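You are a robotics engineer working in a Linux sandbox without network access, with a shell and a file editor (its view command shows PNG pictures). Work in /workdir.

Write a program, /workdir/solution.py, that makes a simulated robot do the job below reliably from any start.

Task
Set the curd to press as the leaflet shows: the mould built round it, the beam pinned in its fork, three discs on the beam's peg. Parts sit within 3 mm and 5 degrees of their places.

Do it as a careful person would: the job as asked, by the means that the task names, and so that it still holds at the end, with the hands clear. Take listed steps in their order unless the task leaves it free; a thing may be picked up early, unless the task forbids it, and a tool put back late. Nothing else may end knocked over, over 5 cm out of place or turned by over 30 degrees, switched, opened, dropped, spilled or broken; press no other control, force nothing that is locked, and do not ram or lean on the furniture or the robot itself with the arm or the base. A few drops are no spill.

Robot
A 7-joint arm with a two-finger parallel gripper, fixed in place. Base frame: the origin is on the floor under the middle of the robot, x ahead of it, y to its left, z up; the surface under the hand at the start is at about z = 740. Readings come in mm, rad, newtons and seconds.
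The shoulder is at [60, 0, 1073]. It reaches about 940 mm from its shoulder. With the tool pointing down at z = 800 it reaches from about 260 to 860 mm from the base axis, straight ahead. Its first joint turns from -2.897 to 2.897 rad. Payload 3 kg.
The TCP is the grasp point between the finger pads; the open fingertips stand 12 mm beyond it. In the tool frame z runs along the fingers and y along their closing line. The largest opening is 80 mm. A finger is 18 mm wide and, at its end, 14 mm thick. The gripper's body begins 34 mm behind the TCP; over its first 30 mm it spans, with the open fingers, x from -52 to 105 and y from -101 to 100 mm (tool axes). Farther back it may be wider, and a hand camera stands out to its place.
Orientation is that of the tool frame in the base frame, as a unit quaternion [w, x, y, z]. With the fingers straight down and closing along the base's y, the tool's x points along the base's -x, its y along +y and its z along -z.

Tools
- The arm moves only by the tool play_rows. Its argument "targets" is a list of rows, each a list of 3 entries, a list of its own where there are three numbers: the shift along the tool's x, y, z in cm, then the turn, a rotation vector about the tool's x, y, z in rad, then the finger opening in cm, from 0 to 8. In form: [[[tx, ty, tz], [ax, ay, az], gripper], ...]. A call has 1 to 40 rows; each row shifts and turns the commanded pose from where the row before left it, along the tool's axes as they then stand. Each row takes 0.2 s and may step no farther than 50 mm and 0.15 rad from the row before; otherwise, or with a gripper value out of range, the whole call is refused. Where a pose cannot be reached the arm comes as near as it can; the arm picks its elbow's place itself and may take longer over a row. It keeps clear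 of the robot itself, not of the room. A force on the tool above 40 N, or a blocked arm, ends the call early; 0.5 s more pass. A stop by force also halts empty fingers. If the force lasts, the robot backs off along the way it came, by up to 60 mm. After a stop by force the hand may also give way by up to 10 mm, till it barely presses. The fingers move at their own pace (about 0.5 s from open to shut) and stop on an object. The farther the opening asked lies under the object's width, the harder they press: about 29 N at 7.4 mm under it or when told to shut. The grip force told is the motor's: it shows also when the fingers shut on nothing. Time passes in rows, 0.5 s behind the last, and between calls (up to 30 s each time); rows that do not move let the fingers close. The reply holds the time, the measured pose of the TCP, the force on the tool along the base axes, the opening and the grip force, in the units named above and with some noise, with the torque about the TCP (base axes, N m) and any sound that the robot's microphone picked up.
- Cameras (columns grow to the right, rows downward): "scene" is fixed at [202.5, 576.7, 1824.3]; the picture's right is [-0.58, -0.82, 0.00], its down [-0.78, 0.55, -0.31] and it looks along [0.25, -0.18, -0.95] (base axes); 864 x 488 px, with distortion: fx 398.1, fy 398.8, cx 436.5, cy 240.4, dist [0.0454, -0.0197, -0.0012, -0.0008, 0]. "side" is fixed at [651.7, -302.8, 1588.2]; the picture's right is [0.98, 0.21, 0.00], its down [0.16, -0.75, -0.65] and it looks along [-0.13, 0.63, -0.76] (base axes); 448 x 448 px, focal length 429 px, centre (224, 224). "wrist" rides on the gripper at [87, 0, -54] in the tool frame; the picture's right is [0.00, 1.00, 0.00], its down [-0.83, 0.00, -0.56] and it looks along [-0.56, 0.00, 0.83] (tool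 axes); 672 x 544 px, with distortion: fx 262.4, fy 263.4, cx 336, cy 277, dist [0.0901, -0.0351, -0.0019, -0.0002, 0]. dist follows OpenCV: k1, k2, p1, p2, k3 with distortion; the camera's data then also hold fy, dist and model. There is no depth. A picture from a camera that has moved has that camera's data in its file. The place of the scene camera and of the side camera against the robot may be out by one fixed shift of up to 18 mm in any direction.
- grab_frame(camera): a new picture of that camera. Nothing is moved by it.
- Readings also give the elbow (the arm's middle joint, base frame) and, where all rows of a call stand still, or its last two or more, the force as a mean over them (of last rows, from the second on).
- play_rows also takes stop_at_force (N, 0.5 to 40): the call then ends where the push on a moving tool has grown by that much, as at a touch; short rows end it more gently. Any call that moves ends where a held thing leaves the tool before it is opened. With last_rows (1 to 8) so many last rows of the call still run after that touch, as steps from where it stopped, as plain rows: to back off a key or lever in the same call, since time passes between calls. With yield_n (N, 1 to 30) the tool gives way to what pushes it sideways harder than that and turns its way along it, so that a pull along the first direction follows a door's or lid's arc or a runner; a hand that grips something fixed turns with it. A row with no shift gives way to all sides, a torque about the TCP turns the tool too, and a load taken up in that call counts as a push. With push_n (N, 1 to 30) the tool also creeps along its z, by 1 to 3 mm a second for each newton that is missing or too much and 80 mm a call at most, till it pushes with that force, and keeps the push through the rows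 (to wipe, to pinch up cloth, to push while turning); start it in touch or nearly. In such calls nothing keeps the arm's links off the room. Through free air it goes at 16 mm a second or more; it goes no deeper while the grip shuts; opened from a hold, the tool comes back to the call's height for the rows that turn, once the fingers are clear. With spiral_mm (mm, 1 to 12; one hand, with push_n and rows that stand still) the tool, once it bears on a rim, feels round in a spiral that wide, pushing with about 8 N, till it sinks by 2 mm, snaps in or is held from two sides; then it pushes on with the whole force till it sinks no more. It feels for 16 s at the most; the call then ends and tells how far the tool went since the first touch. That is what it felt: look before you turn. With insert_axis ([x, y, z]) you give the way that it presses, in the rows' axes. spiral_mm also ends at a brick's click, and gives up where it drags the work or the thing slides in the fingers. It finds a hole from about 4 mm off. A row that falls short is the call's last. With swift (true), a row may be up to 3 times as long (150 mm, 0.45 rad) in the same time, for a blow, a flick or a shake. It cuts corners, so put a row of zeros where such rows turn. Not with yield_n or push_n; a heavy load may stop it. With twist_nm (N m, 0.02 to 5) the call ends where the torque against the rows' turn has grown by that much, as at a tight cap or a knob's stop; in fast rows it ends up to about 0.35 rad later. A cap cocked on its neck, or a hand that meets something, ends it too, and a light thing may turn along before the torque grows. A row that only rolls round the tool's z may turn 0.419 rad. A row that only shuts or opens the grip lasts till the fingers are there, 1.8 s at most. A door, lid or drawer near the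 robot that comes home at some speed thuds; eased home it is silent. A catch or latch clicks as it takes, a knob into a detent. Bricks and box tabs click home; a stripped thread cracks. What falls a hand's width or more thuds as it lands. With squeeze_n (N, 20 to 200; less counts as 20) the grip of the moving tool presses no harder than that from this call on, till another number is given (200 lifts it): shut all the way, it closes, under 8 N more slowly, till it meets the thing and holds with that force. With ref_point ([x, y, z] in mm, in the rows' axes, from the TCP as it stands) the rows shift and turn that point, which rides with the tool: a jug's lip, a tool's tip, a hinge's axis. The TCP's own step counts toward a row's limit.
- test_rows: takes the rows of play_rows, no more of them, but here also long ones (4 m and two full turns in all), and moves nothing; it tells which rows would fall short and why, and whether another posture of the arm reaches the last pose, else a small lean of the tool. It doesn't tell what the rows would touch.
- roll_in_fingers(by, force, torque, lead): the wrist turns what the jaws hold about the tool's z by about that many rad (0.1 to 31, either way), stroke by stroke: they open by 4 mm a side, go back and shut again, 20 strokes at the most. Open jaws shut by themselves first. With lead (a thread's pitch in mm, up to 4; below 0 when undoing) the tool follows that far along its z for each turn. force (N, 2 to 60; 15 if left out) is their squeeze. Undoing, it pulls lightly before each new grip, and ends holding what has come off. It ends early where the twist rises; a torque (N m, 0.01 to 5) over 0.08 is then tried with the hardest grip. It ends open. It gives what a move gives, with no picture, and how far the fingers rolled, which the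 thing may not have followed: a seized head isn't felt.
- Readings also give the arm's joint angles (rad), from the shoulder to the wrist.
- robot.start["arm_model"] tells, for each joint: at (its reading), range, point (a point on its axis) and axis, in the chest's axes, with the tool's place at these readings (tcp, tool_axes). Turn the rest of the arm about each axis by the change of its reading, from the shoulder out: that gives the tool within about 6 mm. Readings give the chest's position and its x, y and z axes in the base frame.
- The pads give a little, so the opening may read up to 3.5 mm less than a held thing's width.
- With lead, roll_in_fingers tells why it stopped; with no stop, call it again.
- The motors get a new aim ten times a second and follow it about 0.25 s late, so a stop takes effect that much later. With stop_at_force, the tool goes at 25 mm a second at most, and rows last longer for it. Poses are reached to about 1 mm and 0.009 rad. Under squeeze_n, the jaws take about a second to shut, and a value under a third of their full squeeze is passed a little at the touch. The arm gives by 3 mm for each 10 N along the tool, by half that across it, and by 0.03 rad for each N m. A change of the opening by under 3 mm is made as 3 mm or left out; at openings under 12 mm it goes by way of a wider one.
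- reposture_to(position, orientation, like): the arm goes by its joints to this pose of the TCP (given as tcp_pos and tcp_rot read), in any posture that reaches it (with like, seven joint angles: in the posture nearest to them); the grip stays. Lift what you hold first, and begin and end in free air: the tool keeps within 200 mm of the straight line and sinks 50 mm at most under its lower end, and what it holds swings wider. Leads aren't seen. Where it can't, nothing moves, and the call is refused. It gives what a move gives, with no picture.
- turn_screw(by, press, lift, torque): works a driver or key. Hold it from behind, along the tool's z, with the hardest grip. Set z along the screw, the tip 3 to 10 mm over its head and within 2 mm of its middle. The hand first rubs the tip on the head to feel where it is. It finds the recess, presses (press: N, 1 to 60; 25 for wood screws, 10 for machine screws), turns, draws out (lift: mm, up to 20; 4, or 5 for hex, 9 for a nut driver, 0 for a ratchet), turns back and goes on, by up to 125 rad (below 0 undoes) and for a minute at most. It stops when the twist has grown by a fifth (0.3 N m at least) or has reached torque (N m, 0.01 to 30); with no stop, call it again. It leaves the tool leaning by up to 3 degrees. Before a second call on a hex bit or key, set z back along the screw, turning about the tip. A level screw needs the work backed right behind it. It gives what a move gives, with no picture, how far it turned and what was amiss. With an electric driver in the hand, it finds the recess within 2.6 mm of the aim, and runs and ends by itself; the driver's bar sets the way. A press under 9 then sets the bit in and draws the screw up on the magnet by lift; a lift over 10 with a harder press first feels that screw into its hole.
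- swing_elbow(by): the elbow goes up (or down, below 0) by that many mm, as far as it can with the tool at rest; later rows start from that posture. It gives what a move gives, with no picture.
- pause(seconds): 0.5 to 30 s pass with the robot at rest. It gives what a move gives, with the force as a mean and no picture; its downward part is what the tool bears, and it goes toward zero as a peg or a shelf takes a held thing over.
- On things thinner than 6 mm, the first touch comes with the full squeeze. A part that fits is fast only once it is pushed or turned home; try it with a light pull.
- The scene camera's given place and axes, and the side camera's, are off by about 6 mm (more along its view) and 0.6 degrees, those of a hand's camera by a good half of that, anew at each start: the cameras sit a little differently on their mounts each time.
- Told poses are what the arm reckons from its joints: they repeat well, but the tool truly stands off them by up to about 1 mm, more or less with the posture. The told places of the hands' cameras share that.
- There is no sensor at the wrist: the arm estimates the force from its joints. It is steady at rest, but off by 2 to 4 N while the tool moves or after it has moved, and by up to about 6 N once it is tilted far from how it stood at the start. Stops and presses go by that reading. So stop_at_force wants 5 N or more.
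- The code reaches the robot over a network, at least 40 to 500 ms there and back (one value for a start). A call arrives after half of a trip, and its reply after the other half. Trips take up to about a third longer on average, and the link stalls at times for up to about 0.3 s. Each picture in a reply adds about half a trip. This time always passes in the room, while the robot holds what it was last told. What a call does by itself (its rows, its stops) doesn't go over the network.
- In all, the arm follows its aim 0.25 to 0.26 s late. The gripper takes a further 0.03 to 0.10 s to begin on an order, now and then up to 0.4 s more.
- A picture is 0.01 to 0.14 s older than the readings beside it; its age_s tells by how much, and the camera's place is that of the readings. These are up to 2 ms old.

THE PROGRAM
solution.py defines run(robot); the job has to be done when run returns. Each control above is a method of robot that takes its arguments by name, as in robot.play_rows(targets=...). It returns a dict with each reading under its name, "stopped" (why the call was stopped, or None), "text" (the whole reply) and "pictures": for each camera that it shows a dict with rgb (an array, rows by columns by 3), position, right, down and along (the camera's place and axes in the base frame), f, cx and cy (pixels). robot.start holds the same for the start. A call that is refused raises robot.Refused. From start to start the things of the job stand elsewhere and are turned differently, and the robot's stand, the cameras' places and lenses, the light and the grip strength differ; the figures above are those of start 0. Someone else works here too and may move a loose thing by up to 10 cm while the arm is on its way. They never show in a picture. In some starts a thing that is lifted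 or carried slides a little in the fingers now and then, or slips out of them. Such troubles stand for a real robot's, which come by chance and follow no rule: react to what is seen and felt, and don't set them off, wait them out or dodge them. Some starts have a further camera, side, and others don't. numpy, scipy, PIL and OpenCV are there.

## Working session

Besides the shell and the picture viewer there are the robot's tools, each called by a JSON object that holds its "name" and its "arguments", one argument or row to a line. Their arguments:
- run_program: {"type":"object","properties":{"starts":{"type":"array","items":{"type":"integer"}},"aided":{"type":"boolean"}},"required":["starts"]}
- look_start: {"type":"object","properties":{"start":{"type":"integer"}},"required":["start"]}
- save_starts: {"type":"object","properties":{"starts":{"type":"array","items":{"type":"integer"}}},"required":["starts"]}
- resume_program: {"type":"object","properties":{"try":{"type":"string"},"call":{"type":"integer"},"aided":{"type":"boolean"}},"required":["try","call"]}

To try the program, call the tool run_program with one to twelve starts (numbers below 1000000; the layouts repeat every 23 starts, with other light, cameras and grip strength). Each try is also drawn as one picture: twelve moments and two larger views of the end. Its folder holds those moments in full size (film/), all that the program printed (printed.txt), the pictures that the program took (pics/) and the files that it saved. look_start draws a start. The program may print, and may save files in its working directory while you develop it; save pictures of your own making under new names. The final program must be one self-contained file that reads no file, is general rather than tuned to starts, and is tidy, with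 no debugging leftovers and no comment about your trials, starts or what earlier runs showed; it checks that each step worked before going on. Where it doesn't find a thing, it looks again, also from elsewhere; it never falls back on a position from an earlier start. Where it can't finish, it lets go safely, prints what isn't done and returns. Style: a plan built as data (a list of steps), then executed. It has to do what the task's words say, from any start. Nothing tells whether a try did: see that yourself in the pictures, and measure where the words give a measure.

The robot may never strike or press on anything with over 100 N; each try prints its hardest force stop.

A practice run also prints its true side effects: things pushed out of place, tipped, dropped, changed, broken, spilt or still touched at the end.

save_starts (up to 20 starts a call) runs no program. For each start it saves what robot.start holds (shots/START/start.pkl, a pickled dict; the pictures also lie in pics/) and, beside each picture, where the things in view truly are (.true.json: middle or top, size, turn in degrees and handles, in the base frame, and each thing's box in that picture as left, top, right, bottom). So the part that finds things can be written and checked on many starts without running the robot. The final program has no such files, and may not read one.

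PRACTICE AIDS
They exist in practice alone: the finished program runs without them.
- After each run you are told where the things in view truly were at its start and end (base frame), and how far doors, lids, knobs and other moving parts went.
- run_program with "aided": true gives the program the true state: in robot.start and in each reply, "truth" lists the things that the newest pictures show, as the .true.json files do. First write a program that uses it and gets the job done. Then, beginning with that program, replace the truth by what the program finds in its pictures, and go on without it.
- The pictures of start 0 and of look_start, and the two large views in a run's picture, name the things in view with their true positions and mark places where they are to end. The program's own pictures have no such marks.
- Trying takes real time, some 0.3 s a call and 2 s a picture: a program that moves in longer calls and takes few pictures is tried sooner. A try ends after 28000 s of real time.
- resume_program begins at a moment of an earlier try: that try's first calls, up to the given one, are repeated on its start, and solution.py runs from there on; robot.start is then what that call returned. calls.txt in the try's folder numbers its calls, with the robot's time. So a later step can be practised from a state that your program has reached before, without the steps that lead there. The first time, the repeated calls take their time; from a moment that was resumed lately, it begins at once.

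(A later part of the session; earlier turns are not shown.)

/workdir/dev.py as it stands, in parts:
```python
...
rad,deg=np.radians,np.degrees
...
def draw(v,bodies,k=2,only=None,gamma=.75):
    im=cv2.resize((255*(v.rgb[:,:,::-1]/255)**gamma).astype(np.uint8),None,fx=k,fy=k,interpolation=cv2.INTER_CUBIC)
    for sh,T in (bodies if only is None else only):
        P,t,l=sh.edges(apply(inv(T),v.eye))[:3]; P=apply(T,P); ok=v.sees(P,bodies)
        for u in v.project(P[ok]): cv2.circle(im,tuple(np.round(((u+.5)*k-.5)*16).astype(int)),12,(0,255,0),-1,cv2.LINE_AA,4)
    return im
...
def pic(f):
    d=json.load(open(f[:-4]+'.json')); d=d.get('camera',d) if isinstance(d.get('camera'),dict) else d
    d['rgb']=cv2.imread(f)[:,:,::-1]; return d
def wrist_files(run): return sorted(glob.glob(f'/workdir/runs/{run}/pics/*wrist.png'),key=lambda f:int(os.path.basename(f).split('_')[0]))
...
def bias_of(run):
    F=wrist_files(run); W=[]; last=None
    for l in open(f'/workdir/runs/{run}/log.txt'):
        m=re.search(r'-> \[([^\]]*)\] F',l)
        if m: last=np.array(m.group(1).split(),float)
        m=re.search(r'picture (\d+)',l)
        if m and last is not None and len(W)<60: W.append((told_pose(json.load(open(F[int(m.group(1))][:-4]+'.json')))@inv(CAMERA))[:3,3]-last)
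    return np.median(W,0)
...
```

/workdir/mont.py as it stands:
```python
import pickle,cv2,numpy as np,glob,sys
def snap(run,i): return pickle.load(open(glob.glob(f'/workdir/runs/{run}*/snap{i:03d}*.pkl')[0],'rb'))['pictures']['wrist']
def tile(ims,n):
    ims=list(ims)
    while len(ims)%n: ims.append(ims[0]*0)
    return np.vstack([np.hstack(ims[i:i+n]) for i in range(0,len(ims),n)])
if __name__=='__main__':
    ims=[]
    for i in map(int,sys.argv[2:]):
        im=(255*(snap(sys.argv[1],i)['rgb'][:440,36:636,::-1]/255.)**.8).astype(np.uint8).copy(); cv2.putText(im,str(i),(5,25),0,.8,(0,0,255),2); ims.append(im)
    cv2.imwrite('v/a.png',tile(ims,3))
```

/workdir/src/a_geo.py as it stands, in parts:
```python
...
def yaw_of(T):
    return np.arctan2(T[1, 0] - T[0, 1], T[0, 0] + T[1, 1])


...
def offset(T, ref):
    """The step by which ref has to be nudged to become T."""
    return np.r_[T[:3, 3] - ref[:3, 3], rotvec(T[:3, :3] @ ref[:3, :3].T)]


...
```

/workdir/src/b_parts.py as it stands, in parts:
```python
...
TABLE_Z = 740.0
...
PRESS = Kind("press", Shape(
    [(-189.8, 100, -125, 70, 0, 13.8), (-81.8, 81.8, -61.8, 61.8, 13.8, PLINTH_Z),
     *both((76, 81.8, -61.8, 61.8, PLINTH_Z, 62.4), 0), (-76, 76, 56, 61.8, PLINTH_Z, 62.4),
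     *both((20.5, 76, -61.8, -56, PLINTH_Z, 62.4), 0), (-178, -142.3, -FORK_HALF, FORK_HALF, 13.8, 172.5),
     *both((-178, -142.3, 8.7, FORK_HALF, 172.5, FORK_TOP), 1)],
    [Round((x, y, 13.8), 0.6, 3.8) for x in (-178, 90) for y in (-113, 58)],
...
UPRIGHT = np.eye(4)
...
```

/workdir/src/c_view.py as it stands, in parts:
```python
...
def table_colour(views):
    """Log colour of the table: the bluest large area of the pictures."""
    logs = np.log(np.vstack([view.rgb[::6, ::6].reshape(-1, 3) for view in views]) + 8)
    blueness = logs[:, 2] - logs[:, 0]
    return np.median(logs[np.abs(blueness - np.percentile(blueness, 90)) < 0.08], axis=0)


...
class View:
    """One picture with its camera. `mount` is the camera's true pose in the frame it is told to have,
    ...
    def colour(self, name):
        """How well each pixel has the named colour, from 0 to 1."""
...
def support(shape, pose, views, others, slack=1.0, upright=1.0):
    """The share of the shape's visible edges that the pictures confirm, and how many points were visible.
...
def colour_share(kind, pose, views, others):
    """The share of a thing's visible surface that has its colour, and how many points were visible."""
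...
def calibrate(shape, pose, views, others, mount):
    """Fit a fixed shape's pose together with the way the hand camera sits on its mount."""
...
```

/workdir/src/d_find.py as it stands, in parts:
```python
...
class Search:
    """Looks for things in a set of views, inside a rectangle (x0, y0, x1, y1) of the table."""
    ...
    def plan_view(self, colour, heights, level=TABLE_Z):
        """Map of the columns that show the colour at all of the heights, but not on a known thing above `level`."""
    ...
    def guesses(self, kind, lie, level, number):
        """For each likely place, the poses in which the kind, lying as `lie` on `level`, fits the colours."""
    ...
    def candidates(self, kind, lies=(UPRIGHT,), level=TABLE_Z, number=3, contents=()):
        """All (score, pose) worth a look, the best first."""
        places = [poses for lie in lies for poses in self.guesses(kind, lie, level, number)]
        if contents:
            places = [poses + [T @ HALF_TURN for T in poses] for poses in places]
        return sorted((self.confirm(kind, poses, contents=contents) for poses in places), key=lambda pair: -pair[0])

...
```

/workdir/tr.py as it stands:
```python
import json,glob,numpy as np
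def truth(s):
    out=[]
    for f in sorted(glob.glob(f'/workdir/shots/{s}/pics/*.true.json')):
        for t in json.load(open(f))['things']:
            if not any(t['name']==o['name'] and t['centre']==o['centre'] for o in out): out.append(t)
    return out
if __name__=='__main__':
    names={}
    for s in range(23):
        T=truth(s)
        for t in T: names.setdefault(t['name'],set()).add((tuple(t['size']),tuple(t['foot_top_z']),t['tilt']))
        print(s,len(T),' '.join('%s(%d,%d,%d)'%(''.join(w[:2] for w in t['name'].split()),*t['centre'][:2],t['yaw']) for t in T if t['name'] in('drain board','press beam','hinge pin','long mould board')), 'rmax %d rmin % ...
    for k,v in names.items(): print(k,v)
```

{"name": "run_program", "arguments": {
  "starts": [10,5,44,34,40,45,24,25,26,30,31,41],
  "aided": true
}}

```text
start 10: the program ran to its end; ended at 1804 s after 746 calls; force stops 0; side effects: none; picture: runs/024_start10/film.png
truly, at the start (base frame, mm): whey beaker middle [592.0, 489.0, 762.0], turned 1.0 degrees; drain board middle [316.0, 849.0, 752.0], turned -172.0 degrees; short mould board middle [161.0, 705.0, 779.0], turned 36.0 degrees; short mould board middle [138.0, 736.0, 779.0], turned 36.0 degrees; curd bundle middle [484.0, 743.0, 762.0], turned -106.0 degrees; long mould board middle [116.0, 766.0, 776.0], turned 36.0 degrees; long mould board middle [93.0, 797.0, 776.0], turned 36.0 degrees; pressing board middle [600.0, 633.0, 755.0], turned -141.0 degrees; pressing peg middle [662.0, 531.0, 761.0], turned -39.0 degrees; press beam middle [320.0, 475.0, 774.0], turned -37.0 degrees; hinge pin middle [698.0, 307.0, 762.0], turned -35.0 degrees; iron disc middle [471.0, 323.0, 746.0], turned -122.0 degrees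; iron disc middle [570.0, 240.0, 746.0], turned -165.0 degrees; iron disc middle [681.0, 178.0, 746.0], turned 115.0 degrees
truly, at the end (base frame, mm): whey beaker middle [398.0, 504.0, 768.0], turned 63.0 degrees; drain board middle [456.0, 561.0, 808.0], turned -45.0 degrees; short mould board middle [429.0, 605.0, 835.0], turned 45.0 degrees; short mould board middle [499.0, 535.0, 835.0], turned 45.0 degrees; curd bundle middle [463.0, 570.0, 831.0], turned -45.0 degrees; long mould board middle [487.0, 593.0, 839.0], turned 135.0 degrees; long mould board middle [442.0, 547.0, 839.0], turned 135.0 degrees; pressing board middle [465.0, 569.0, 868.0], turned 135.0 degrees; pressing peg middle [465.0, 569.0, 891.0], turned -24.0 degrees; press beam middle [453.0, 580.0, 947.0], turned -45.0 degrees; hinge pin middle [344.0, 677.0, 925.0], turned -45.0 degrees; iron disc middle [552.0, 481.0, 939.0], turned 180.0 degrees; iron disc middle [552.0, 482.0, 963.0], turned -150.0 degrees; iron disc middle [552.0, 482.0, 951.0], turned 145.0 degrees; pin rest middle [673.0, 323.0, 752.0], turned -35.0 degrees
DONE ['6:slid 5/0']

start 5: the program ran to its end; ended at 1693 s after 801 calls; force stops 0; side effects: none; picture: runs/024_start5/film.png
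truly, at the start (base frame, mm): whey beaker middle [703.0, 408.0, 762.0], turned -59.0 degrees; drain board middle [384.0, 748.0, 752.0], turned -15.0 degrees; short mould board middle [267.0, 587.0, 779.0], turned 44.0 degrees; short mould board middle [241.0, 615.0, 779.0], turned 44.0 degrees; curd bundle middle [805.0, 314.0, 762.0], turned -78.0 degrees; long mould board middle [214.0, 642.0, 776.0], turned 44.0 degrees; long mould board middle [188.0, 669.0, 776.0], turned 44.0 degrees; pressing board middle [741.0, 527.0, 755.0], turned 163.0 degrees; pressing peg middle [795.0, 167.0, 761.0], turned -77.0 degrees; press beam middle [417.0, 380.0, 774.0], turned -38.0 degrees; hinge pin middle [731.0, 247.0, 762.0], turned -45.0 degrees; iron disc middle [562.0, 610.0, 746.0], turned 112.0 degrees; iron disc middle [609.0, 321.0, 746.0], turned 102.0 degrees; iron disc middle [650.0, 139.0, 746.0], turned 107.0 degrees
truly, at the end (base frame, mm): whey beaker middle [468.0, 433.0, 768.0], turned -25.0 degrees; drain board middle [526.0, 491.0, 808.0], turned -45.0 degrees; short mould board middle [500.0, 534.0, 835.0], turned 45.0 degrees; short mould board middle [569.0, 464.0, 835.0], turned 45.0 degrees; curd bundle middle [534.0, 500.0, 831.0], turned -45.0 degrees; long mould board middle [512.0, 476.0, 839.0], turned 135.0 degrees; long mould board middle [557.0, 522.0, 839.0], turned 135.0 degrees; pressing board middle [534.0, 499.0, 868.0], turned 135.0 degrees; pressing peg middle [534.0, 499.0, 891.0], turned -47.0 degrees; press beam middle [524.0, 510.0, 947.0], turned -45.0 degrees; hinge pin middle [416.0, 607.0, 925.0], turned -45.0 degrees; iron disc middle [622.0, 411.0, 963.0], turned 160.0 degrees; iron disc middle [623.0, 411.0,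 951.0], turned 76.0 degrees; iron disc middle [623.0, 411.0, 939.0], turned -147.0 degrees; pin rest middle [708.0, 267.0, 752.0], turned -45.0 degrees; leaflet middle [889.0, 634.0, 873.0], turned -49.0 degrees
FAILED step 13 ['5:the long board does not go in', '12:it slipped out of the fingers'] ne 2078, in call
    if s.n > CFG['max']: raise KeyError('too many calls')
                         ^^^^^^^^^^^^^^^^^^^^^^^^^^^^^^^^
KeyError: 'too many calls'

start 44: the program ran to its end; ended at 1623 s after 788 calls; force stops 0; side effects: none; picture: runs/024_start44/film.png
truly, at the start (base frame, mm): whey beaker middle [560.0, 593.0, 762.0], turned 57.0 degrees; drain board middle [263.0, 817.0, 752.0], turned -71.0 degrees; short mould board middle [100.0, 712.0, 779.0], turned 56.0 degrees; short mould board middle [69.0, 734.0, 779.0], turned 56.0 degrees; curd bundle middle [456.0, 674.0, 762.0], turned 67.0 degrees; long mould board middle [38.0, 755.0, 776.0], turned 56.0 degrees; long mould board middle [6.0, 777.0, 776.0], turned 56.0 degrees; pressing board middle [698.0, 298.0, 755.0], turned 72.0 degrees; pressing peg middle [531.0, 516.0, 761.0], turned 81.0 degrees; press beam middle [225.0, 510.0, 774.0], turned -40.0 degrees; hinge pin middle [593.0, 240.0, 762.0], turned -33.0 degrees; iron disc middle [648.0, 166.0, 746.0], turned -31.0 degrees; iron disc middle [619.0, 474.0, 746.0], turned 152.0 degrees; iron disc middle [444.0, 373.0, 746.0], turned -25.0 degrees; pin rest middle [567.0, 256.0, 752.0], turned -33.0 degrees
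truly, at the end (base frame, mm): whey beaker middle [326.0, 504.0, 768.0], turned 79.0 degrees; drain board middle [384.0, 562.0, 808.0], turned -45.0 degrees; short mould board middle [357.0, 605.0, 835.0], turned 45.0 degrees; short mould board middle [427.0, 536.0, 835.0], turned 45.0 degrees; curd bundle middle [392.0, 571.0, 831.0], turned 135.0 degrees; long mould board middle [415.0, 592.0, 839.0], turned 135.0 degrees; long mould board middle [369.0, 547.0, 839.0], turned 135.0 degrees; pressing board middle [391.0, 570.0, 868.0], turned 135.0 degrees; pressing peg middle [392.0, 569.0, 891.0], turned 126.0 degrees; press beam middle [382.0, 580.0, 947.0], turned -45.0 degrees; hinge pin middle [274.0, 677.0, 925.0], turned -45.0 degrees; iron disc middle [482.0, 482.0, 939.0], turned 39.0 degrees; iron disc middle [481.0, 482.0, 963.0], turned -164.0 degrees; iron disc middle [482.0, 482.0, 951.0], turned -29.0 degrees; leaflet middle [740.0, 697.0, 873.0], turned -39.0 degrees; pin rest middle [567.0, 256.0, 752.0], turned -33.0 degrees
DONE ['0:the beaker is not where it was', '7:the pressing board does not go in', '7:the pressing board is not where it was', '12:it slipped out of the fingers', '13:slid 7/0']

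start 34: the program ran to its end; ended at 1109 s after 565 calls; force stops 0; side effects: none; picture: runs/024_start34/film.png
truly, at the start (base frame, mm): whey beaker middle [669.0, 87.0, 762.0], turned 34.0 degrees; drain board middle [333.0, 773.0, 752.0], turned 12.0 degrees; short mould board middle [129.0, 675.0, 779.0], turned 33.0 degrees; short mould board middle [109.0, 707.0, 779.0], turned 33.0 degrees; curd bundle middle [501.0, 617.0, 762.0], turned -145.0 degrees; long mould board middle [88.0, 739.0, 776.0], turned 33.0 degrees; long mould board middle [68.0, 771.0, 776.0], turned 33.0 degrees; pressing board middle [597.0, 421.0, 755.0], turned 147.0 degrees; pressing peg middle [456.0, 406.0, 762.0], turned 166.0 degrees; press beam middle [263.0, 416.0, 774.0], turned -46.0 degrees; hinge pin middle [526.0, 141.0, 762.0], turned -57.0 degrees; iron disc middle [511.0, 368.0, 746.0], turned -124.0 degrees; iron disc middle [760.0, 378.0, 746.0], turned -132.0 degrees; iron disc middle [685.0, 319.0, 746.0], turned 45.0 degrees
truly, at the end (base frame, mm): whey beaker middle [669.0, 87.0, 762.0], turned 34.0 degrees; drain board middle [333.0, 773.0, 752.0], turned 12.0 degrees; short mould board middle [129.0, 675.0, 779.0], turned 33.0 degrees; short mould board middle [109.0, 707.0, 779.0], turned 33.0 degrees; curd bundle middle [501.0, 617.0, 762.0], turned -145.0 degrees; long mould board middle [88.0, 739.0, 776.0], turned 33.0 degrees; long mould board middle [68.0, 771.0, 776.0], turned 33.0 degrees; pressing board middle [597.0, 421.0, 755.0], turned 147.0 degrees; pressing peg middle [456.0, 406.0, 762.0], turned 166.0 degrees; press beam middle [263.0, 416.0, 774.0], turned -46.0 degrees; hinge pin middle [526.0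, 141.0, 762.0], turned -57.0 degrees; iron disc middle [511.0, 368.0, 746.0], turned -124.0 degrees; iron disc middle [760.0, 378.0, 746.0], turned -132.0 degrees; iron disc middle [685.0, 319.0, 746.0], turned 45.0 degrees; board rack middle [99.0, 723.0, 750.0], turned 33.0 degrees
FAILED step -1 ['-1:the press is not to be seen', '-1:the press is not to be seen', '-1:the press is not to be seen', '-1:the press is not to be seen', '-1:the press is not to be seen', '-1:the press is not to be seen'] r body in built].index(kind):]
                 ~~~~~~~~~~~~~~~~~~~~~~~~~~~~~~~~~~~^^^^^^
ValueError: <<run_path>.Kind object at 0x7f4f7c1863c0> is not in list

start 40: the program ran to its end; ended at 1090 s after 534 calls; force stops 0; side effects: none; picture: runs/024_start40/film.png
truly, at the start (base frame, mm): whey beaker middle [573.0, 406.0, 762.0], turned 112.0 degrees; drain board middle [647.0, 596.0, 752.0], turned -105.0 degrees; short mould board middle [359.0, 640.0, 779.0], turned -16.0 degrees; short mould board middle [370.0, 676.0, 779.0], turned -16.0 degrees; curd bundle middle [561.0, 133.0, 762.0], turned 13.0 degrees; long mould board middle [381.0, 713.0, 776.0], turned -16.0 degrees; long mould board middle [392.0, 749.0, 776.0], turned -16.0 degrees; pressing board middle [434.0, 187.0, 755.0], turned 15.0 degrees; pressing peg middle [329.0, 138.0, 761.0], turned 110.0 degrees; press beam middle [299.0, 350.0, 774.0], turned -86.0 degrees; hinge pin middle [544.0, -39.0, 762.0], turned -110.0 degrees; iron disc middle [580.0, 267.0, 746.0], turned 133.0 degrees; iron disc middle [471.0, -144.0, 746.0], turned 128.0 degrees; iron disc middle [333.0, -44.0, 746.0], turned 164.0 degrees
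truly, at the end (base frame, mm): whey beaker middle [387.0, 325.0, 768.0], turned 128.0 degrees; drain board middle [469.0, 325.0, 808.0], turned -90.0 degrees; short mould board middle [480.0, 374.0, 835.0], turned 0.0 degrees; short mould board middle [480.0, 276.0, 835.0], turned 0.0 degrees; curd bundle middle [480.0, 326.0, 831.0], turned 90.0 degrees; long mould board middle [513.0, 325.0, 839.0], turned 90.0 degrees; long mould board middle [449.0, 325.0, 839.0], turned 90.0 degrees; pressing board middle [481.0, 326.0, 868.0], turned -90.0 degrees; pressing peg middle [481.0, 326.0, 891.0], turned 156.0 degrees; press beam middle [480.0, 340.0, 947.0], turned -90.0 degrees; hinge pin middle [473.0, 485.0, 925.0], turned -90.0 degrees; iron disc middle [482.0, 201.0, 951.0], turned -167.0 degrees; iron disc middle [481.0, 201.0, 939.0], turned 174.0 degrees; iron disc middle [481.0, 201.0, 963.0], turned -130.0 degrees; leaflet middle [730.0, 174.0, 873.0], turned -90.0 degrees; pin rest middle [553.0, -10.0, 752.0], turned -110.0 degrees
DONE ['1:slid 4/1', '13:the disc is not where it was']

start 45: the program ran to its end; ended at 1629 s after 801 calls; force stops 0; side effects: none; picture: runs/024_start45/film.png
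truly, at the start (base frame, mm): whey beaker middle [683.0, 196.0, 762.0], turned -118.0 degrees; drain board middle [266.0, 849.0, 752.0], turned -132.0 degrees; short mould board middle [256.0, 601.0, 779.0], turned 40.0 degrees; short mould board middle [231.0, 630.0, 779.0], turned 40.0 degrees; curd bundle middle [595.0, 350.0, 762.0], turned -98.0 degrees; long mould board middle [207.0, 660.0, 776.0], turned 40.0 degrees; long mould board middle [183.0, 689.0, 776.0], turned 40.0 degrees; pressing board middle [691.0, 486.0, 755.0], turned -13.0 degrees; pressing peg middle [492.0, 253.0, 761.0], turned 173.0 degrees; press beam middle [350.0, 337.0, 774.0], turned -44.0 degrees; hinge pin middle [765.0, 262.0, 762.0], turned -43.0 degrees; iron disc middle [584.0, 598.0, 746.0], turned 46.0 degrees; iron disc middle [542.0, 190.0, 746.0], turned 174.0 degrees; iron disc middle [618.0, 135.0, 746.0], turned -79.0 degrees; board rack middle [219.0, 645.0, 750.0], turned 40.0 degrees
truly, at the end (base frame, mm): whey beaker middle [432.0, 398.0, 768.0], turned -87.0 degrees; drain board middle [491.0, 455.0, 808.0], turned -45.0 degrees; short mould board middle [465.0, 498.0, 835.0], turned 45.0 degrees; short mould board middle [534.0, 428.0, 835.0], turned 45.0 degrees; curd bundle middle [498.0, 463.0, 831.0], turned -44.0 degrees; long mould board middle [522.0, 485.0, 839.0], turned 135.0 degrees; long mould board middle [477.0, 440.0, 839.0], turned 135.0 degrees; pressing board middle [500.0, 462.0, 868.0], turned -45.0 degrees; pressing peg middle [500.0, 462.0, 891.0], turned -164.0 degrees; press beam middle [473.0, 490.0, 948.0], turned -45.0 degrees; hinge pin middle [35.0, 711.0, 747.0], turned -1.0 degrees; iron disc middle [742.0, -11.0,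 746.0], turned -179.0 degrees; iron disc middle [542.0, 190.0, 746.0], turned 174.0 degrees; iron disc middle [618.0, 135.0, 746.0], turned -79.0 degrees; board rack middle [219.0, 645.0, 750.0], turned 40.0 degrees
FAILED step 10 ['9:unbuilt beam', '9:unbuilt beam', '9:the fingers met something beside the bea', '10:slid 1/5', '10:slid 2/5', '10:the hinge pin has slid too far in the fi'] ne 2078, in call
    if s.n > CFG['max']: raise KeyError('too many calls')
                         ^^^^^^^^^^^^^^^^^^^^^^^^^^^^^^^^
KeyError: 'too many calls'

start 24: the program ran to its end; ended at 1070 s after 482 calls; force stops 0; side effects: none; picture: runs/024_start24/film.png
truly, at the start (base frame, mm): whey beaker middle [499.0, 403.0, 762.0], turned 168.0 degrees; drain board middle [449.0, 570.0, 752.0], turned -172.0 degrees; short mould board middle [267.0, 323.0, 779.0], turned 45.0 degrees; short mould board middle [240.0, 349.0, 779.0], turned 45.0 degrees; curd bundle middle [802.0, 84.0, 762.0], turned 125.0 degrees; long mould board middle [213.0, 376.0, 776.0], turned 45.0 degrees; long mould board middle [185.0, 403.0, 776.0], turned 45.0 degrees; pressing board middle [754.0, -93.0, 755.0], turned -165.0 degrees; pressing peg middle [596.0, 97.0, 761.0], turned -127.0 degrees; press beam middle [367.0, 123.0, 774.0], turned -43.0 degrees; hinge pin middle [639.0, -60.0, 762.0], turned -68.0 degrees; iron disc middle [544.0, 44.0, 746.0], turned -44.0 degrees; iron disc middle [684.0, 131.0, 746.0], turned 98.0 degrees; iron disc middle [776.0, -227.0, 746.0], turned 105.0 degrees; board rack middle [226.0, 363.0, 750.0], turned 45.0 degrees
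truly, at the end (base frame, mm): whey beaker middle [469.0, 150.0, 768.0], turned -163.0 degrees; drain board middle [526.0, 208.0, 808.0], turned -45.0 degrees; short mould board middle [569.0, 182.0, 835.0], turned 45.0 degrees; short mould board middle [499.0, 251.0, 835.0], turned 45.0 degrees; curd bundle middle [535.0, 216.0, 831.0], turned 135.0 degrees; long mould board middle [512.0, 194.0, 839.0], turned -45.0 degrees; long mould board middle [557.0, 239.0, 839.0], turned -45.0 degrees; pressing board middle [533.0, 216.0, 868.0], turned -45.0 degrees; pressing peg middle [534.0, 216.0, 891.0], turned 174.0 degrees; press beam middle [524.0, 226.0, 947.0], turned -45.0 degrees; hinge pin middle [416.0, 324.0, 925.0], turned -45.0 degrees; iron disc middle [625.0, 128.0, 939.0], turned 31.0 degrees; iron disc middle [624.0, 128.0, 963.0], turned 99.0 degrees; iron disc middle [625.0, 129.0, 951.0], turned 135.0 degrees; pin rest middle [627.0, -32.0, 752.0], turned -68.0 degrees; leaflet middle [747.0, 371.0, 873.0], turned -44.0 degrees
DONE []

start 25: the program ran to its end; ended at 1155 s after 525 calls; force stops 0; side effects: none; picture: runs/024_start25/film.png
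truly, at the start (base frame, mm): whey beaker middle [580.0, 515.0, 762.0], turned 23.0 degrees; drain board middle [298.0, 766.0, 752.0], turned 29.0 degrees; short mould board middle [105.0, 624.0, 779.0], turned 47.0 degrees; short mould board middle [77.0, 650.0, 779.0], turned 47.0 degrees; curd bundle middle [424.0, 629.0, 762.0], turned 144.0 degrees; long mould board middle [49.0, 676.0, 776.0], turned 47.0 degrees; long mould board middle [21.0, 702.0, 776.0], turned 47.0 degrees; pressing board middle [514.0, 414.0, 755.0], turned -133.0 degrees; pressing peg middle [636.0, 140.0, 761.0], turned -115.0 degrees; press beam middle [221.0, 464.0, 774.0], turned -44.0 degrees; hinge pin middle [602.0, 218.0, 762.0], turned -55.0 degrees; iron disc middle [664.0, 351.0, 746.0], turned 151.0 degrees; iron disc middle [526.0, 170.0, 746.0], turned -27.0 degrees; iron disc middle [444.0, 306.0, 746.0], turned 163.0 degrees; pin rest middle [583.0, 241.0, 752.0], turned -55.0 degrees
truly, at the end (base frame, mm): whey beaker middle [327.0, 433.0, 768.0], turned 38.0 degrees; drain board middle [385.0, 491.0, 808.0], turned -45.0 degrees; short mould board middle [359.0, 534.0, 835.0], turned 45.0 degrees; short mould board middle [428.0, 464.0, 835.0], turned 45.0 degrees; curd bundle middle [393.0, 500.0, 831.0], turned -45.0 degrees; long mould board middle [416.0, 522.0, 839.0], turned 135.0 degrees; long mould board middle [371.0, 476.0, 839.0], turned 135.0 degrees; pressing board middle [394.0, 499.0, 868.0], turned 135.0 degrees; pressing peg middle [394.0, 499.0, 891.0], turned -69.0 degrees; press beam middle [383.0, 509.0, 947.0], turned -45.0 degrees; hinge pin middle [275.0, 607.0, 925.0], turned -45.0 degrees; iron disc middle [483.0, 411.0, 963.0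], turned -150.0 degrees; iron disc middle [483.0, 410.0, 939.0], turned -12.0 degrees; iron disc middle [482.0, 410.0, 951.0], turned 163.0 degrees; pin rest middle [583.0, 241.0, 752.0], turned -55.0 degrees; leaflet middle [710.0, 613.0, 873.0], turned -48.0 degrees
DONE ['9:unbuilt beam']

start 26: the program ran to its end; ended at 1127 s after 538 calls; force stops 0; side effects: none; picture: runs/024_start26/film.png
truly, at the start (base frame, mm): whey beaker middle [740.0, 54.0, 762.0], turned -60.0 degrees; drain board middle [615.0, 476.0, 752.0], turned -9.0 degrees; short mould board middle [427.0, 485.0, 779.0], turned 5.0 degrees; short mould board middle [424.0, 523.0, 779.0], turned 5.0 degrees; curd bundle middle [658.0, 175.0, 762.0], turned 99.0 degrees; long mould board middle [421.0, 561.0, 776.0], turned 5.0 degrees; long mould board middle [417.0, 598.0, 776.0], turned 5.0 degrees; pressing board middle [630.0, -96.0, 755.0], turned 40.0 degrees; pressing peg middle [356.0, -268.0, 761.0], turned -125.0 degrees; press beam middle [342.0, 283.0, 774.0], turned -90.0 degrees; hinge pin middle [427.0, -163.0, 762.0], turned -71.0 degrees; iron disc middle [376.0, -20.0, 746.0], turned 54.0 degrees; iron disc middle [507.0, 0.0, 746.0], turned -33.0 degrees; iron disc middle [478.0, -253.0, 746.0], turned -53.0 degrees
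truly, at the end (base frame, mm): whey beaker middle [437.0, 176.0, 768.0], turned -45.0 degrees; drain board middle [519.0, 176.0, 808.0], turned -90.0 degrees; short mould board middle [531.0, 225.0, 835.0], turned 0.0 degrees; short mould board middle [531.0, 127.0, 835.0], turned 0.0 degrees; curd bundle middle [532.0, 176.0, 831.0], turned 90.0 degrees; long mould board middle [563.0, 176.0, 839.0], turned 90.0 degrees; long mould board middle [499.0, 175.0, 839.0], turned 90.0 degrees; pressing board middle [530.0, 175.0, 868.0], turned 90.0 degrees; pressing peg middle [530.0, 174.0, 891.0], turned -65.0 degrees; press beam middle [531.0, 190.0, 947.0], turned -90.0 degrees; hinge pin middle [523.0, 335.0, 925.0], turned -90.0 degrees; iron disc middle [531.0, 51.0, 963.0], turned 70.0 degrees; iron disc middle [532.0, 51.0, 951.0], turned -93.0 degrees; iron disc middle [531.0, 51.0, 939.0], turned 8.0 degrees; pin rest middle [416.0, -135.0, 752.0], turned -71.0 degrees
DONE []

start 30: the program ran to its end; ended at 1053 s after 522 calls; force stops 0; side effects: none; picture: runs/024_start30/film.png
truly, at the start (base frame, mm): whey beaker middle [495.0, 243.0, 762.0], turned 44.0 degrees; drain board middle [380.0, 775.0, 752.0], turned 63.0 degrees; short mould board middle [223.0, 646.0, 779.0], turned 58.0 degrees; short mould board middle [191.0, 666.0, 779.0], turned 58.0 degrees; curd bundle middle [570.0, 371.0, 762.0], turned -119.0 degrees; long mould board middle [158.0, 686.0, 776.0], turned 58.0 degrees; long mould board middle [126.0, 706.0, 776.0], turned 58.0 degrees; pressing board middle [663.0, 469.0, 755.0], turned 146.0 degrees; pressing peg middle [559.0, 205.0, 761.0], turned 126.0 degrees; press beam middle [346.0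, 396.0, 774.0], turned -53.0 degrees; hinge pin middle [654.0, 211.0, 762.0], turned -54.0 degrees; iron disc middle [550.0, 553.0, 746.0], turned -132.0 degrees; iron disc middle [776.0, 259.0, 746.0], turned 3.0 degrees; iron disc middle [624.0, 103.0, 746.0], turned -24.0 degrees; board rack middle [175.0, 676.0, 750.0], turned 58.0 degrees
truly, at the end (base frame, mm): whey beaker middle [398.0, 432.0, 768.0], turned 60.0 degrees; drain board middle [455.0, 491.0, 808.0], turned -45.0 degrees; short mould board middle [428.0, 535.0, 835.0], turned 45.0 degrees; short mould board middle [498.0, 465.0, 835.0], turned 45.0 degrees; curd bundle middle [463.0, 500.0, 831.0], turned -45.0 degrees; long mould board middle [485.0, 523.0, 839.0], turned 135.0 degrees; long mould board middle [440.0, 477.0, 839.0], turned 135.0 degrees; pressing board middle [463.0, 501.0, 868.0], turned 135.0 degrees; pressing peg middle [463.0, 500.0, 891.0], turned 157.0 degrees; press beam middle [453.0, 510.0, 947.0], turned -45.0 degrees; hinge pin middle [345.0, 607.0, 925.0], turned -45.0 degrees; iron disc middle [552.0, 412.0, 963.0], turned -117.0 degrees; iron disc middle [552.0, 412.0, 951.0], turned 33.0 degrees; iron disc middle [553.0, 411.0, 939.0], turned -55.0 degrees; pin rest middle [635.0, 235.0, 752.0], turned -54.0 degrees
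DONE []

start 31: the program ran to its end; ended at 1069 s after 496 calls; force stops 0; side effects: none; picture: runs/024_start31/film.png
truly, at the start (base frame, mm): whey beaker middle [667.0, 493.0, 762.0], turned -85.0 degrees; drain board middle [379.0, 726.0, 752.0], turned 125.0 degrees; short mould board middle [178.0, 615.0, 779.0], turned 34.0 degrees; short mould board middle [156.0, 646.0, 779.0], turned 34.0 degrees; curd bundle middle [526.0, 365.0, 762.0], turned 53.0 degrees; long mould board middle [135.0, 678.0, 776.0], turned 34.0 degrees; long mould board middle [113.0, 709.0, 776.0], turned 34.0 degrees; pressing board middle [823.0, 398.0, 755.0], turned 19.0 degrees; pressing peg middle [482.0, 210.0, 761.0], turned 174.0 degrees; press beam middle [312.0, 316.0, 774.0], turned -44.0 degrees; hinge pin middle [604.0, 139.0, 762.0], turned -54.0 degrees; iron disc middle [639.0, 326.0, 746.0], turned -78.0 degrees; iron disc middle [759.0, 124.0, 746.0], turned -176.0 degrees; iron disc middle [658.0, 66.0, 746.0], turned 157.0 degrees
truly, at the end (base frame, mm): whey beaker middle [362.0, 397.0, 768.0], turned -65.0 degrees; drain board middle [420.0, 456.0, 808.0], turned -45.0 degrees; short mould board middle [464.0, 429.0, 836.0], turned 45.0 degrees; short mould board middle [394.0, 498.0, 835.0], turned 45.0 degrees; curd bundle middle [428.0, 464.0, 831.0], turned 135.0 degrees; long mould board middle [451.0, 486.0, 839.0], turned 135.0 degrees; long mould board middle [406.0, 440.0, 839.0], turned 135.0 degrees; pressing board middle [430.0, 462.0, 868.0], turned 135.0 degrees; pressing peg middle [430.0, 462.0, 891.0], turned -169.0 degrees; press beam middle [418.0, 474.0, 947.0], turned -45.0 degrees; hinge pin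 middle [310.0, 571.0, 925.0], turned -45.0 degrees; iron disc middle [517.0, 375.0, 963.0], turned -18.0 degrees; iron disc middle [517.0, 375.0, 951.0], turned -146.0 degrees; iron disc middle [518.0, 375.0, 939.0], turned 172.0 degrees; pin rest middle [585.0, 162.0, 752.0], turned -54.0 degrees
DONE ['4:unbuilt curd']

start 41: the program ran to its end; ended at 1691 s after 801 calls; force stops 0; side effects: sk curd disc1 is still touched; picture: runs/024_start41/film.png
truly, at the start (base frame, mm): whey beaker middle [563.0, 599.0, 762.0], turned -165.0 degrees; drain board middle [320.0, 759.0, 752.0], turned -52.0 degrees; short mould board middle [200.0, 643.0, 779.0], turned 50.0 degrees; short mould board middle [171.0, 667.0, 779.0], turned 50.0 degrees; curd bundle middle [581.0, 366.0, 762.0], turned 11.0 degrees; long mould board middle [141.0, 691.0, 776.0], turned 50.0 degrees; long mould board middle [112.0, 715.0, 776.0], turned 50.0 degrees; pressing board middle [749.0, 114.0, 755.0], turned -176.0 degrees; pressing peg middle [802.0, 336.0, 761.0], turned -149.0 degrees; press beam middle [340.0, 409.0, 774.0], turned -48.0 degrees; hinge pin middle [660.0, 236.0, 762.0], turned -27.0 degrees; iron disc middle [469.0, 248.0, 746.0], turned -42.0 degrees; iron disc middle [544.0, 196.0, 746.0], turned -47.0 degrees; iron disc middle [605.0, 117.0, 746.0], turned -37.0 degrees; board rack middle [156.0, 679.0, 750.0], turned 50.0 degrees
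truly, at the end (base frame, mm): whey beaker middle [398.0, 433.0, 768.0], turned 169.0 degrees; drain board middle [455.0, 491.0, 808.0], turned -45.0 degrees; short mould board middle [428.0, 533.0, 835.0], turned 45.0 degrees; short mould board middle [497.0, 464.0, 835.0], turned 45.0 degrees; curd bundle middle [463.0, 499.0, 831.0], turned 135.0 degrees; long mould board middle [486.0, 521.0, 839.0], turned 135.0 degrees; long mould board middle [440.0, 476.0, 839.0], turned 135.0 degrees; pressing board middle [463.0, 499.0, 868.0], turned 135.0 degrees; pressing peg middle [464.0, 499.0, 891.0], turned -134.0 degrees; press beam middle [453.0, 509.0, 947.0], turned -45.0 degrees; hinge pin middle [345.0, 607.0, 925.0], turned -45.0 degrees; iron disc middle [553.0, 410.0, 939.0], turned -72.0 degrees; iron disc middle [553.0, 410.0, 995.0], turned -32.0 degrees; iron disc middle [552.0, 410.0, 951.0], turned -7.0 degrees; pin rest middle [632.0, 248.0, 752.0], turned -27.0 degrees; leaflet middle [687.0, 701.0, 873.0], turned -43.0 degrees
FAILED step 13 ['0:the beaker is not where it was', '1:the drain board is not where it was', '1:slid 2/3', '4:unbuilt curd', '6:slid 8/0', '10:it slipped out of the fingers'] ne 2078, in call
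    if s.n > CFG['max']: raise KeyError('too many calls')
                         ^^^^^^^^^^^^^^^^^^^^^^^^^^^^^^^^
KeyError: 'too many calls'
```

```bash
cd /workdir; for s in 10 5 44 34 40 45 24 25 26 30 31 41; do echo -n "$s: "; grep -h "^STEP" runs/024_start$s/log.txt | awk '{printf "%d ", $NF-p; p=$NF}'; echo; tail -1 runs/024_start$s/log.txt | cut -c1-600; done
```

```text
10: 109 30 34 35 34 83 33 165 32 27 39 31 32 28 
DONE None ['6:slid 5/0']
5: 112 31 34 32 29 28 266 33 30 33 27 34 30 54 
FAILED 13 ['5:the long board does not go in', '12:it slipped out of the fingers']
44: 31 47 36 34 36 31 34 30 289 29 34 32 30 53 
DONE None ['0:the beaker is not where it was', '7:the pressing board does not go in', '7:the pressing board is not where it was', '12:it slipped out of the fingers', '13:slid 7/0']
34: 
FAILED -1 ['-1:the press is not to be seen', '-1:the press is not to be seen', '-1:the press is not to be seen', '-1:the press is not to be seen', '-1:the press is not to be seen', '-1:the press is not to be seen', '-1:the press is not to be seen', '-1:the press is not to be seen', '-1:the press is not to be seen', '-1:the press is not to be seen']
40: 86 29 33 35 31 27 31 31 32 27 31 29 30 28 
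DONE None ['1:slid 4/1', '13:the disc is not where it was']
45: 86 32 38 30 35 30 34 35 29 29 125 
FAILED 10 ['9:unbuilt beam', '9:unbuilt beam', '9:the fingers met something beside the bea', '10:slid 1/5', '10:slid 2/5', '10:the hinge pin has slid too far in the fi', '10:slid 1/4', '10:slid 1/5', '10:the hinge pin has slid too far in the fi']
24: 58 29 29 29 33 29 35 32 30 30 28 32 28 29 
DONE None []
25: 59 27 32 34 34 29 31 33 32 31 66 31 29 30 
DONE None ['9:unbuilt beam']
26: 110 28 32 31 33 27 34 34 29 31 30 28 31 29 
DONE None []
30: 81 26 33 34 35 30 32 35 32 27 36 31 30 31 
DONE None []
31: 52 29 32 29 29 64 30 30 30 26 29 28 31 30 
DONE None ['4:unbuilt curd']
41: 32 46 117 36 31 64 103 161 32 27 27 54 28 28 
FAILED 13 ['0:the beaker is not where it was', '1:the drain board is not where it was', '1:slid 2/3', '4:unbuilt curd', '6:slid 8/0', '10:it slipped out of the fingers']
```

View /workdir/runs/024_start34/film.png

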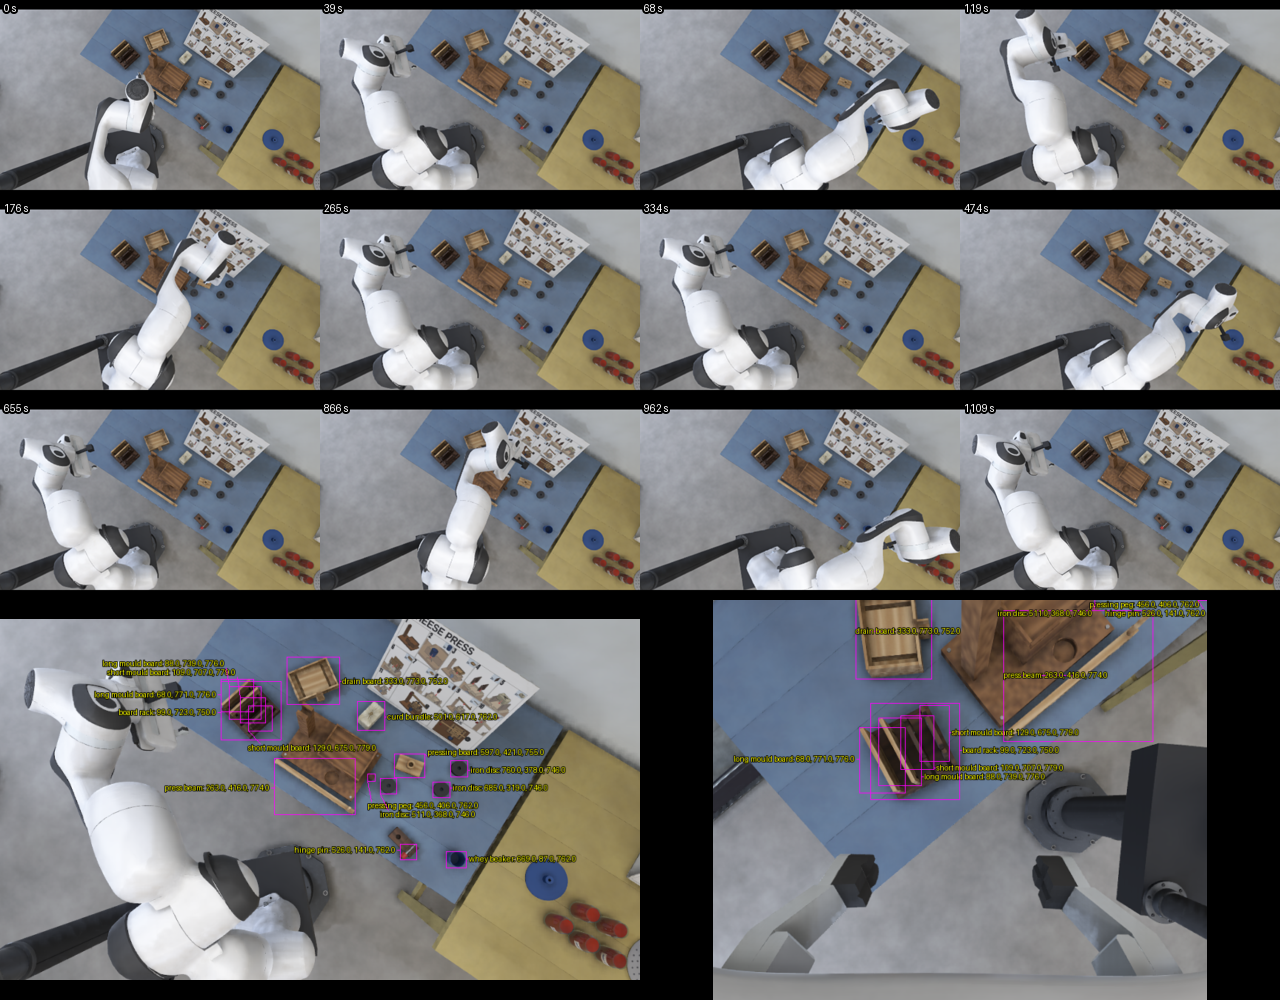

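```bash
cd /workdir && cat > /tmp/p34.py <<'E'
from dev import *
run='024_start34'; F=wrist_files(run); b=bias_of(run); print(b)
V=[View(pic(f),80,None,None,b) for f in F[1:11]]; tab=table_colour(V); print(np.exp(tab))
for v in V: v.table=tab
eyes=np.array([v.eye[:2] for v in V]); S=Search(V,(*(eyes.min(0)-450),*(eyes.max(0)+450)),[])
for s,T in S.candidates(PRESS,number=3):
    P,M=calibrate(PRESS.shape,T,V,[],np.eye(4)); print('%.2f'%s,T[:3,3].round(),deg(yaw_of(T)).round(1),'->',P[:3,3].round(1),deg(yaw_of(P)).round(1),support(PRESS.shape,P,V,[]),colour_share(PRESS,P,V,[]),offset(M,np.eye(4)).round(3))
for pl in S.guesses(PRESS,UPRIGHT,TABLE_Z,3): print([(T[:2,3].round(),round(deg(yaw_of(T)))) for T in pl])
plan=S.plan_view('wood',[745,790]); 
cv2.imwrite('v/a.png',np.hstack([cv2.resize(draw(V[2],[],1),(600,486)),cv2.resize(cv2.cvtColor(np.uint8(255*V[2].colour('wood')),8),(600,486)),cv2.resize(cv2.cvtColor(np.uint8(255*plan),8),(486,486))]))
E
rm -f v/a.png; ./py /tmp/p34.py
```

```text
[ 1.20885495 -0.81666039  0.23334949]
[ 99.33034  114.617836 139.13515 ]
0.31 [402. 498. 740.] -44.3 -> [398.6 496.9 740. ] -45.6 (np.float64(0.5634044926613174), np.float64(5602.937423839438)) (np.float32(0.98391646), 1008) [ 0.162 -1.919  2.801 -0.011 -0.001  0.001]
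0.13 [309. 743. 740.] 100.0 -> [310.8 742.1 740. ] 100.1 (np.float64(0.18484614348655956), np.float64(4117.375709409405)) (np.float32(0.693329), 823) [-1.819 -2.501  0.909 -0.006  0.002  0.004]
0.06 [ 71. 686. 740.] -143.8 -> [ 68.7 688.  740. ] -145.4 (np.float64(0.1672004423760083), np.float64(3664.4203892508176)) (np.float32(0.52179235), 624) [ 0.72   0.729  1.248  0.002  0.002 -0.001]
[(array([304., 533.]), 126), (array([300., 528.]), 129), (array([297., 524.]), 131), (array([297., 521.]), 134), (array([294., 514.]), 136), (array([296., 517.]), 139), (array([295., 517.]), 141), (array([295., 518.]), 144), (array([401., 493.]), -54), (array([400., 495.]), -51), (array([398., 492.]), -49), (array([398., 495.]), -46), (array([396., 494.]), -44), (array([399., 501.]), -41), (array([400., 506.]), -39), (array([400., 511.]), -36)]
[(array([135., 761.]), 0), (array([136., 762.]), 2), (array([137., 764.]), 5), (array([139., 766.]), 7), (array([137., 768.]), 10), (array([138., 767.]), 12), (array([137., 771.]), 15), (array([132., 772.]), 17), (array([128., 771.]), 19), (array([124., 773.]), 22), (array([122., 774.]), 24), (array([120., 773.]), 27), (array([118., 771.]), 29), (array([111., 782.]), 32), (array([109., 783.]), 34), (array([107., 784.]), 36), (array([108., 783.]), 39), (array([106., 783.]), 41), (array([103., 784.]), 44), (array([104., 782.]), 46), (array([102., 782.]), 49), (array([ 99., 783.]), 51), (array([100., 783.]), 54), (array([ 97., 781.]), 56), (array([ 95., 781.]), 58), (array([ 93., 783.]), 61), (array([ 93., 783.]), 63), (array([ 93., 790.]), 66), (array([ 91., 787.]), 68), (array([ 89., 782.]), 71), (array([ 89., 787.]), 73), (array([ 87., 778.]), 75), (array([ 85., 778.]), 78), (array([ 83., 777.]), 80), (array([ 81., 786.]), 83), (array([ 79., 783.]),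 85), (array([ 77., 784.]), 88), (array([ 72., 783.]), 90), (array([ 44., 768.]), 114), (array([ 50., 753.]), 117), (array([ 54., 749.]), 119), (array([ 53., 749.]), 122), (array([ 55., 745.]), 124), (array([ 54., 748.]), 126), (array([ 53., 751.]), 129), (array([ 52., 749.]), 131), (array([ 52., 741.]), 134), (array([ 51., 737.]), 136), (array([ 51., 732.]), 139), (array([ 35., 745.]), 141), (array([ 41., 700.]), 178), (array([ 45., 698.]), 180), (array([ 49., 701.]), -178), (array([ 53., 699.]), -175), (array([ 56., 698.]), -173), (array([ 60., 696.]), -170), (array([ 62., 694.]), -168), (array([ 63., 695.]), -165), (array([ 63., 691.]), -163), (array([ 64., 687.]), -161), (array([ 64., 686.]), -158), (array([ 63., 687.]), -156), (array([ 65., 683.]), -153), (array([ 67., 682.]), -151), (array([ 64., 689.]), -148), (array([ 66., 688.]), -146), (array([ 70., 684.]), -144), (array([ 72., 683.]), -141), (array([ 74., 683.]), -139), (array([ 79., 682.]), -136), (array([ 81., 679.]), -134), (array([ 86., 679.]), -131), (array([ 88., 678.]), -129), (array([ 90., 678.]), -126), (array([ 93., 675.]), -124), (array([ 95., 675.]), -122), (array([100., 675.]), -119), (array([102., 678.]), -117), (array([104., 678.]), -114), (array([109., 681.]), -112), (array([111., 677.]), -109), (array([116., 682.]), -107), (array([118., 675.]), -105), (array([120., 676.]), -102), (array([122., 677.]), -100), (array([124., 687.]), -97), (array([126., 688.]), -95), (array([126., 684.]), -92), (array([131., 708.]), -66), (array([137., 705.]), -63), (array([143., 702.]), -61), (array([149., 699.]), -58), (array([150., 704.]), -56), (array([151., 708.]), -54), (array([152., 715.]), -51), (array([153., 715.]), -49), (array([153., 715.]), -46), (array([154., 714.]), -44), (array([154., 714.]), -41),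 (array([155., 716.]), -39), (array([134., 754.]), -2)]
[(array([316., 767.]), 68), (array([314., 767.]), 71), (array([312., 767.]), 73), (array([310., 766.]), 75), (array([308., 763.]), 78), (array([305., 762.]), 80), (array([306., 759.]), 83), (array([304., 755.]), 85), (array([304., 754.]), 88), (array([302., 750.]), 90), (array([303., 749.]), 92), (array([304., 745.]), 95), (array([307., 744.]), 97), (array([305., 743.]), 100), (array([304., 741.]), 102), (array([334., 664.]), -112), (array([336., 664.]), -109), (array([338., 665.]), -107), (array([340., 665.]), -105), (array([342., 666.]), -102), (array([345., 664.]), -100), (array([349., 662.]), -97), (array([354., 663.]), -95), (array([356., 662.]), -92), (array([360., 663.]), -90), (array([362., 662.]), -88), (array([369., 663.]), -85), (array([373., 662.]), -83), (array([375., 663.]), -80)]
```

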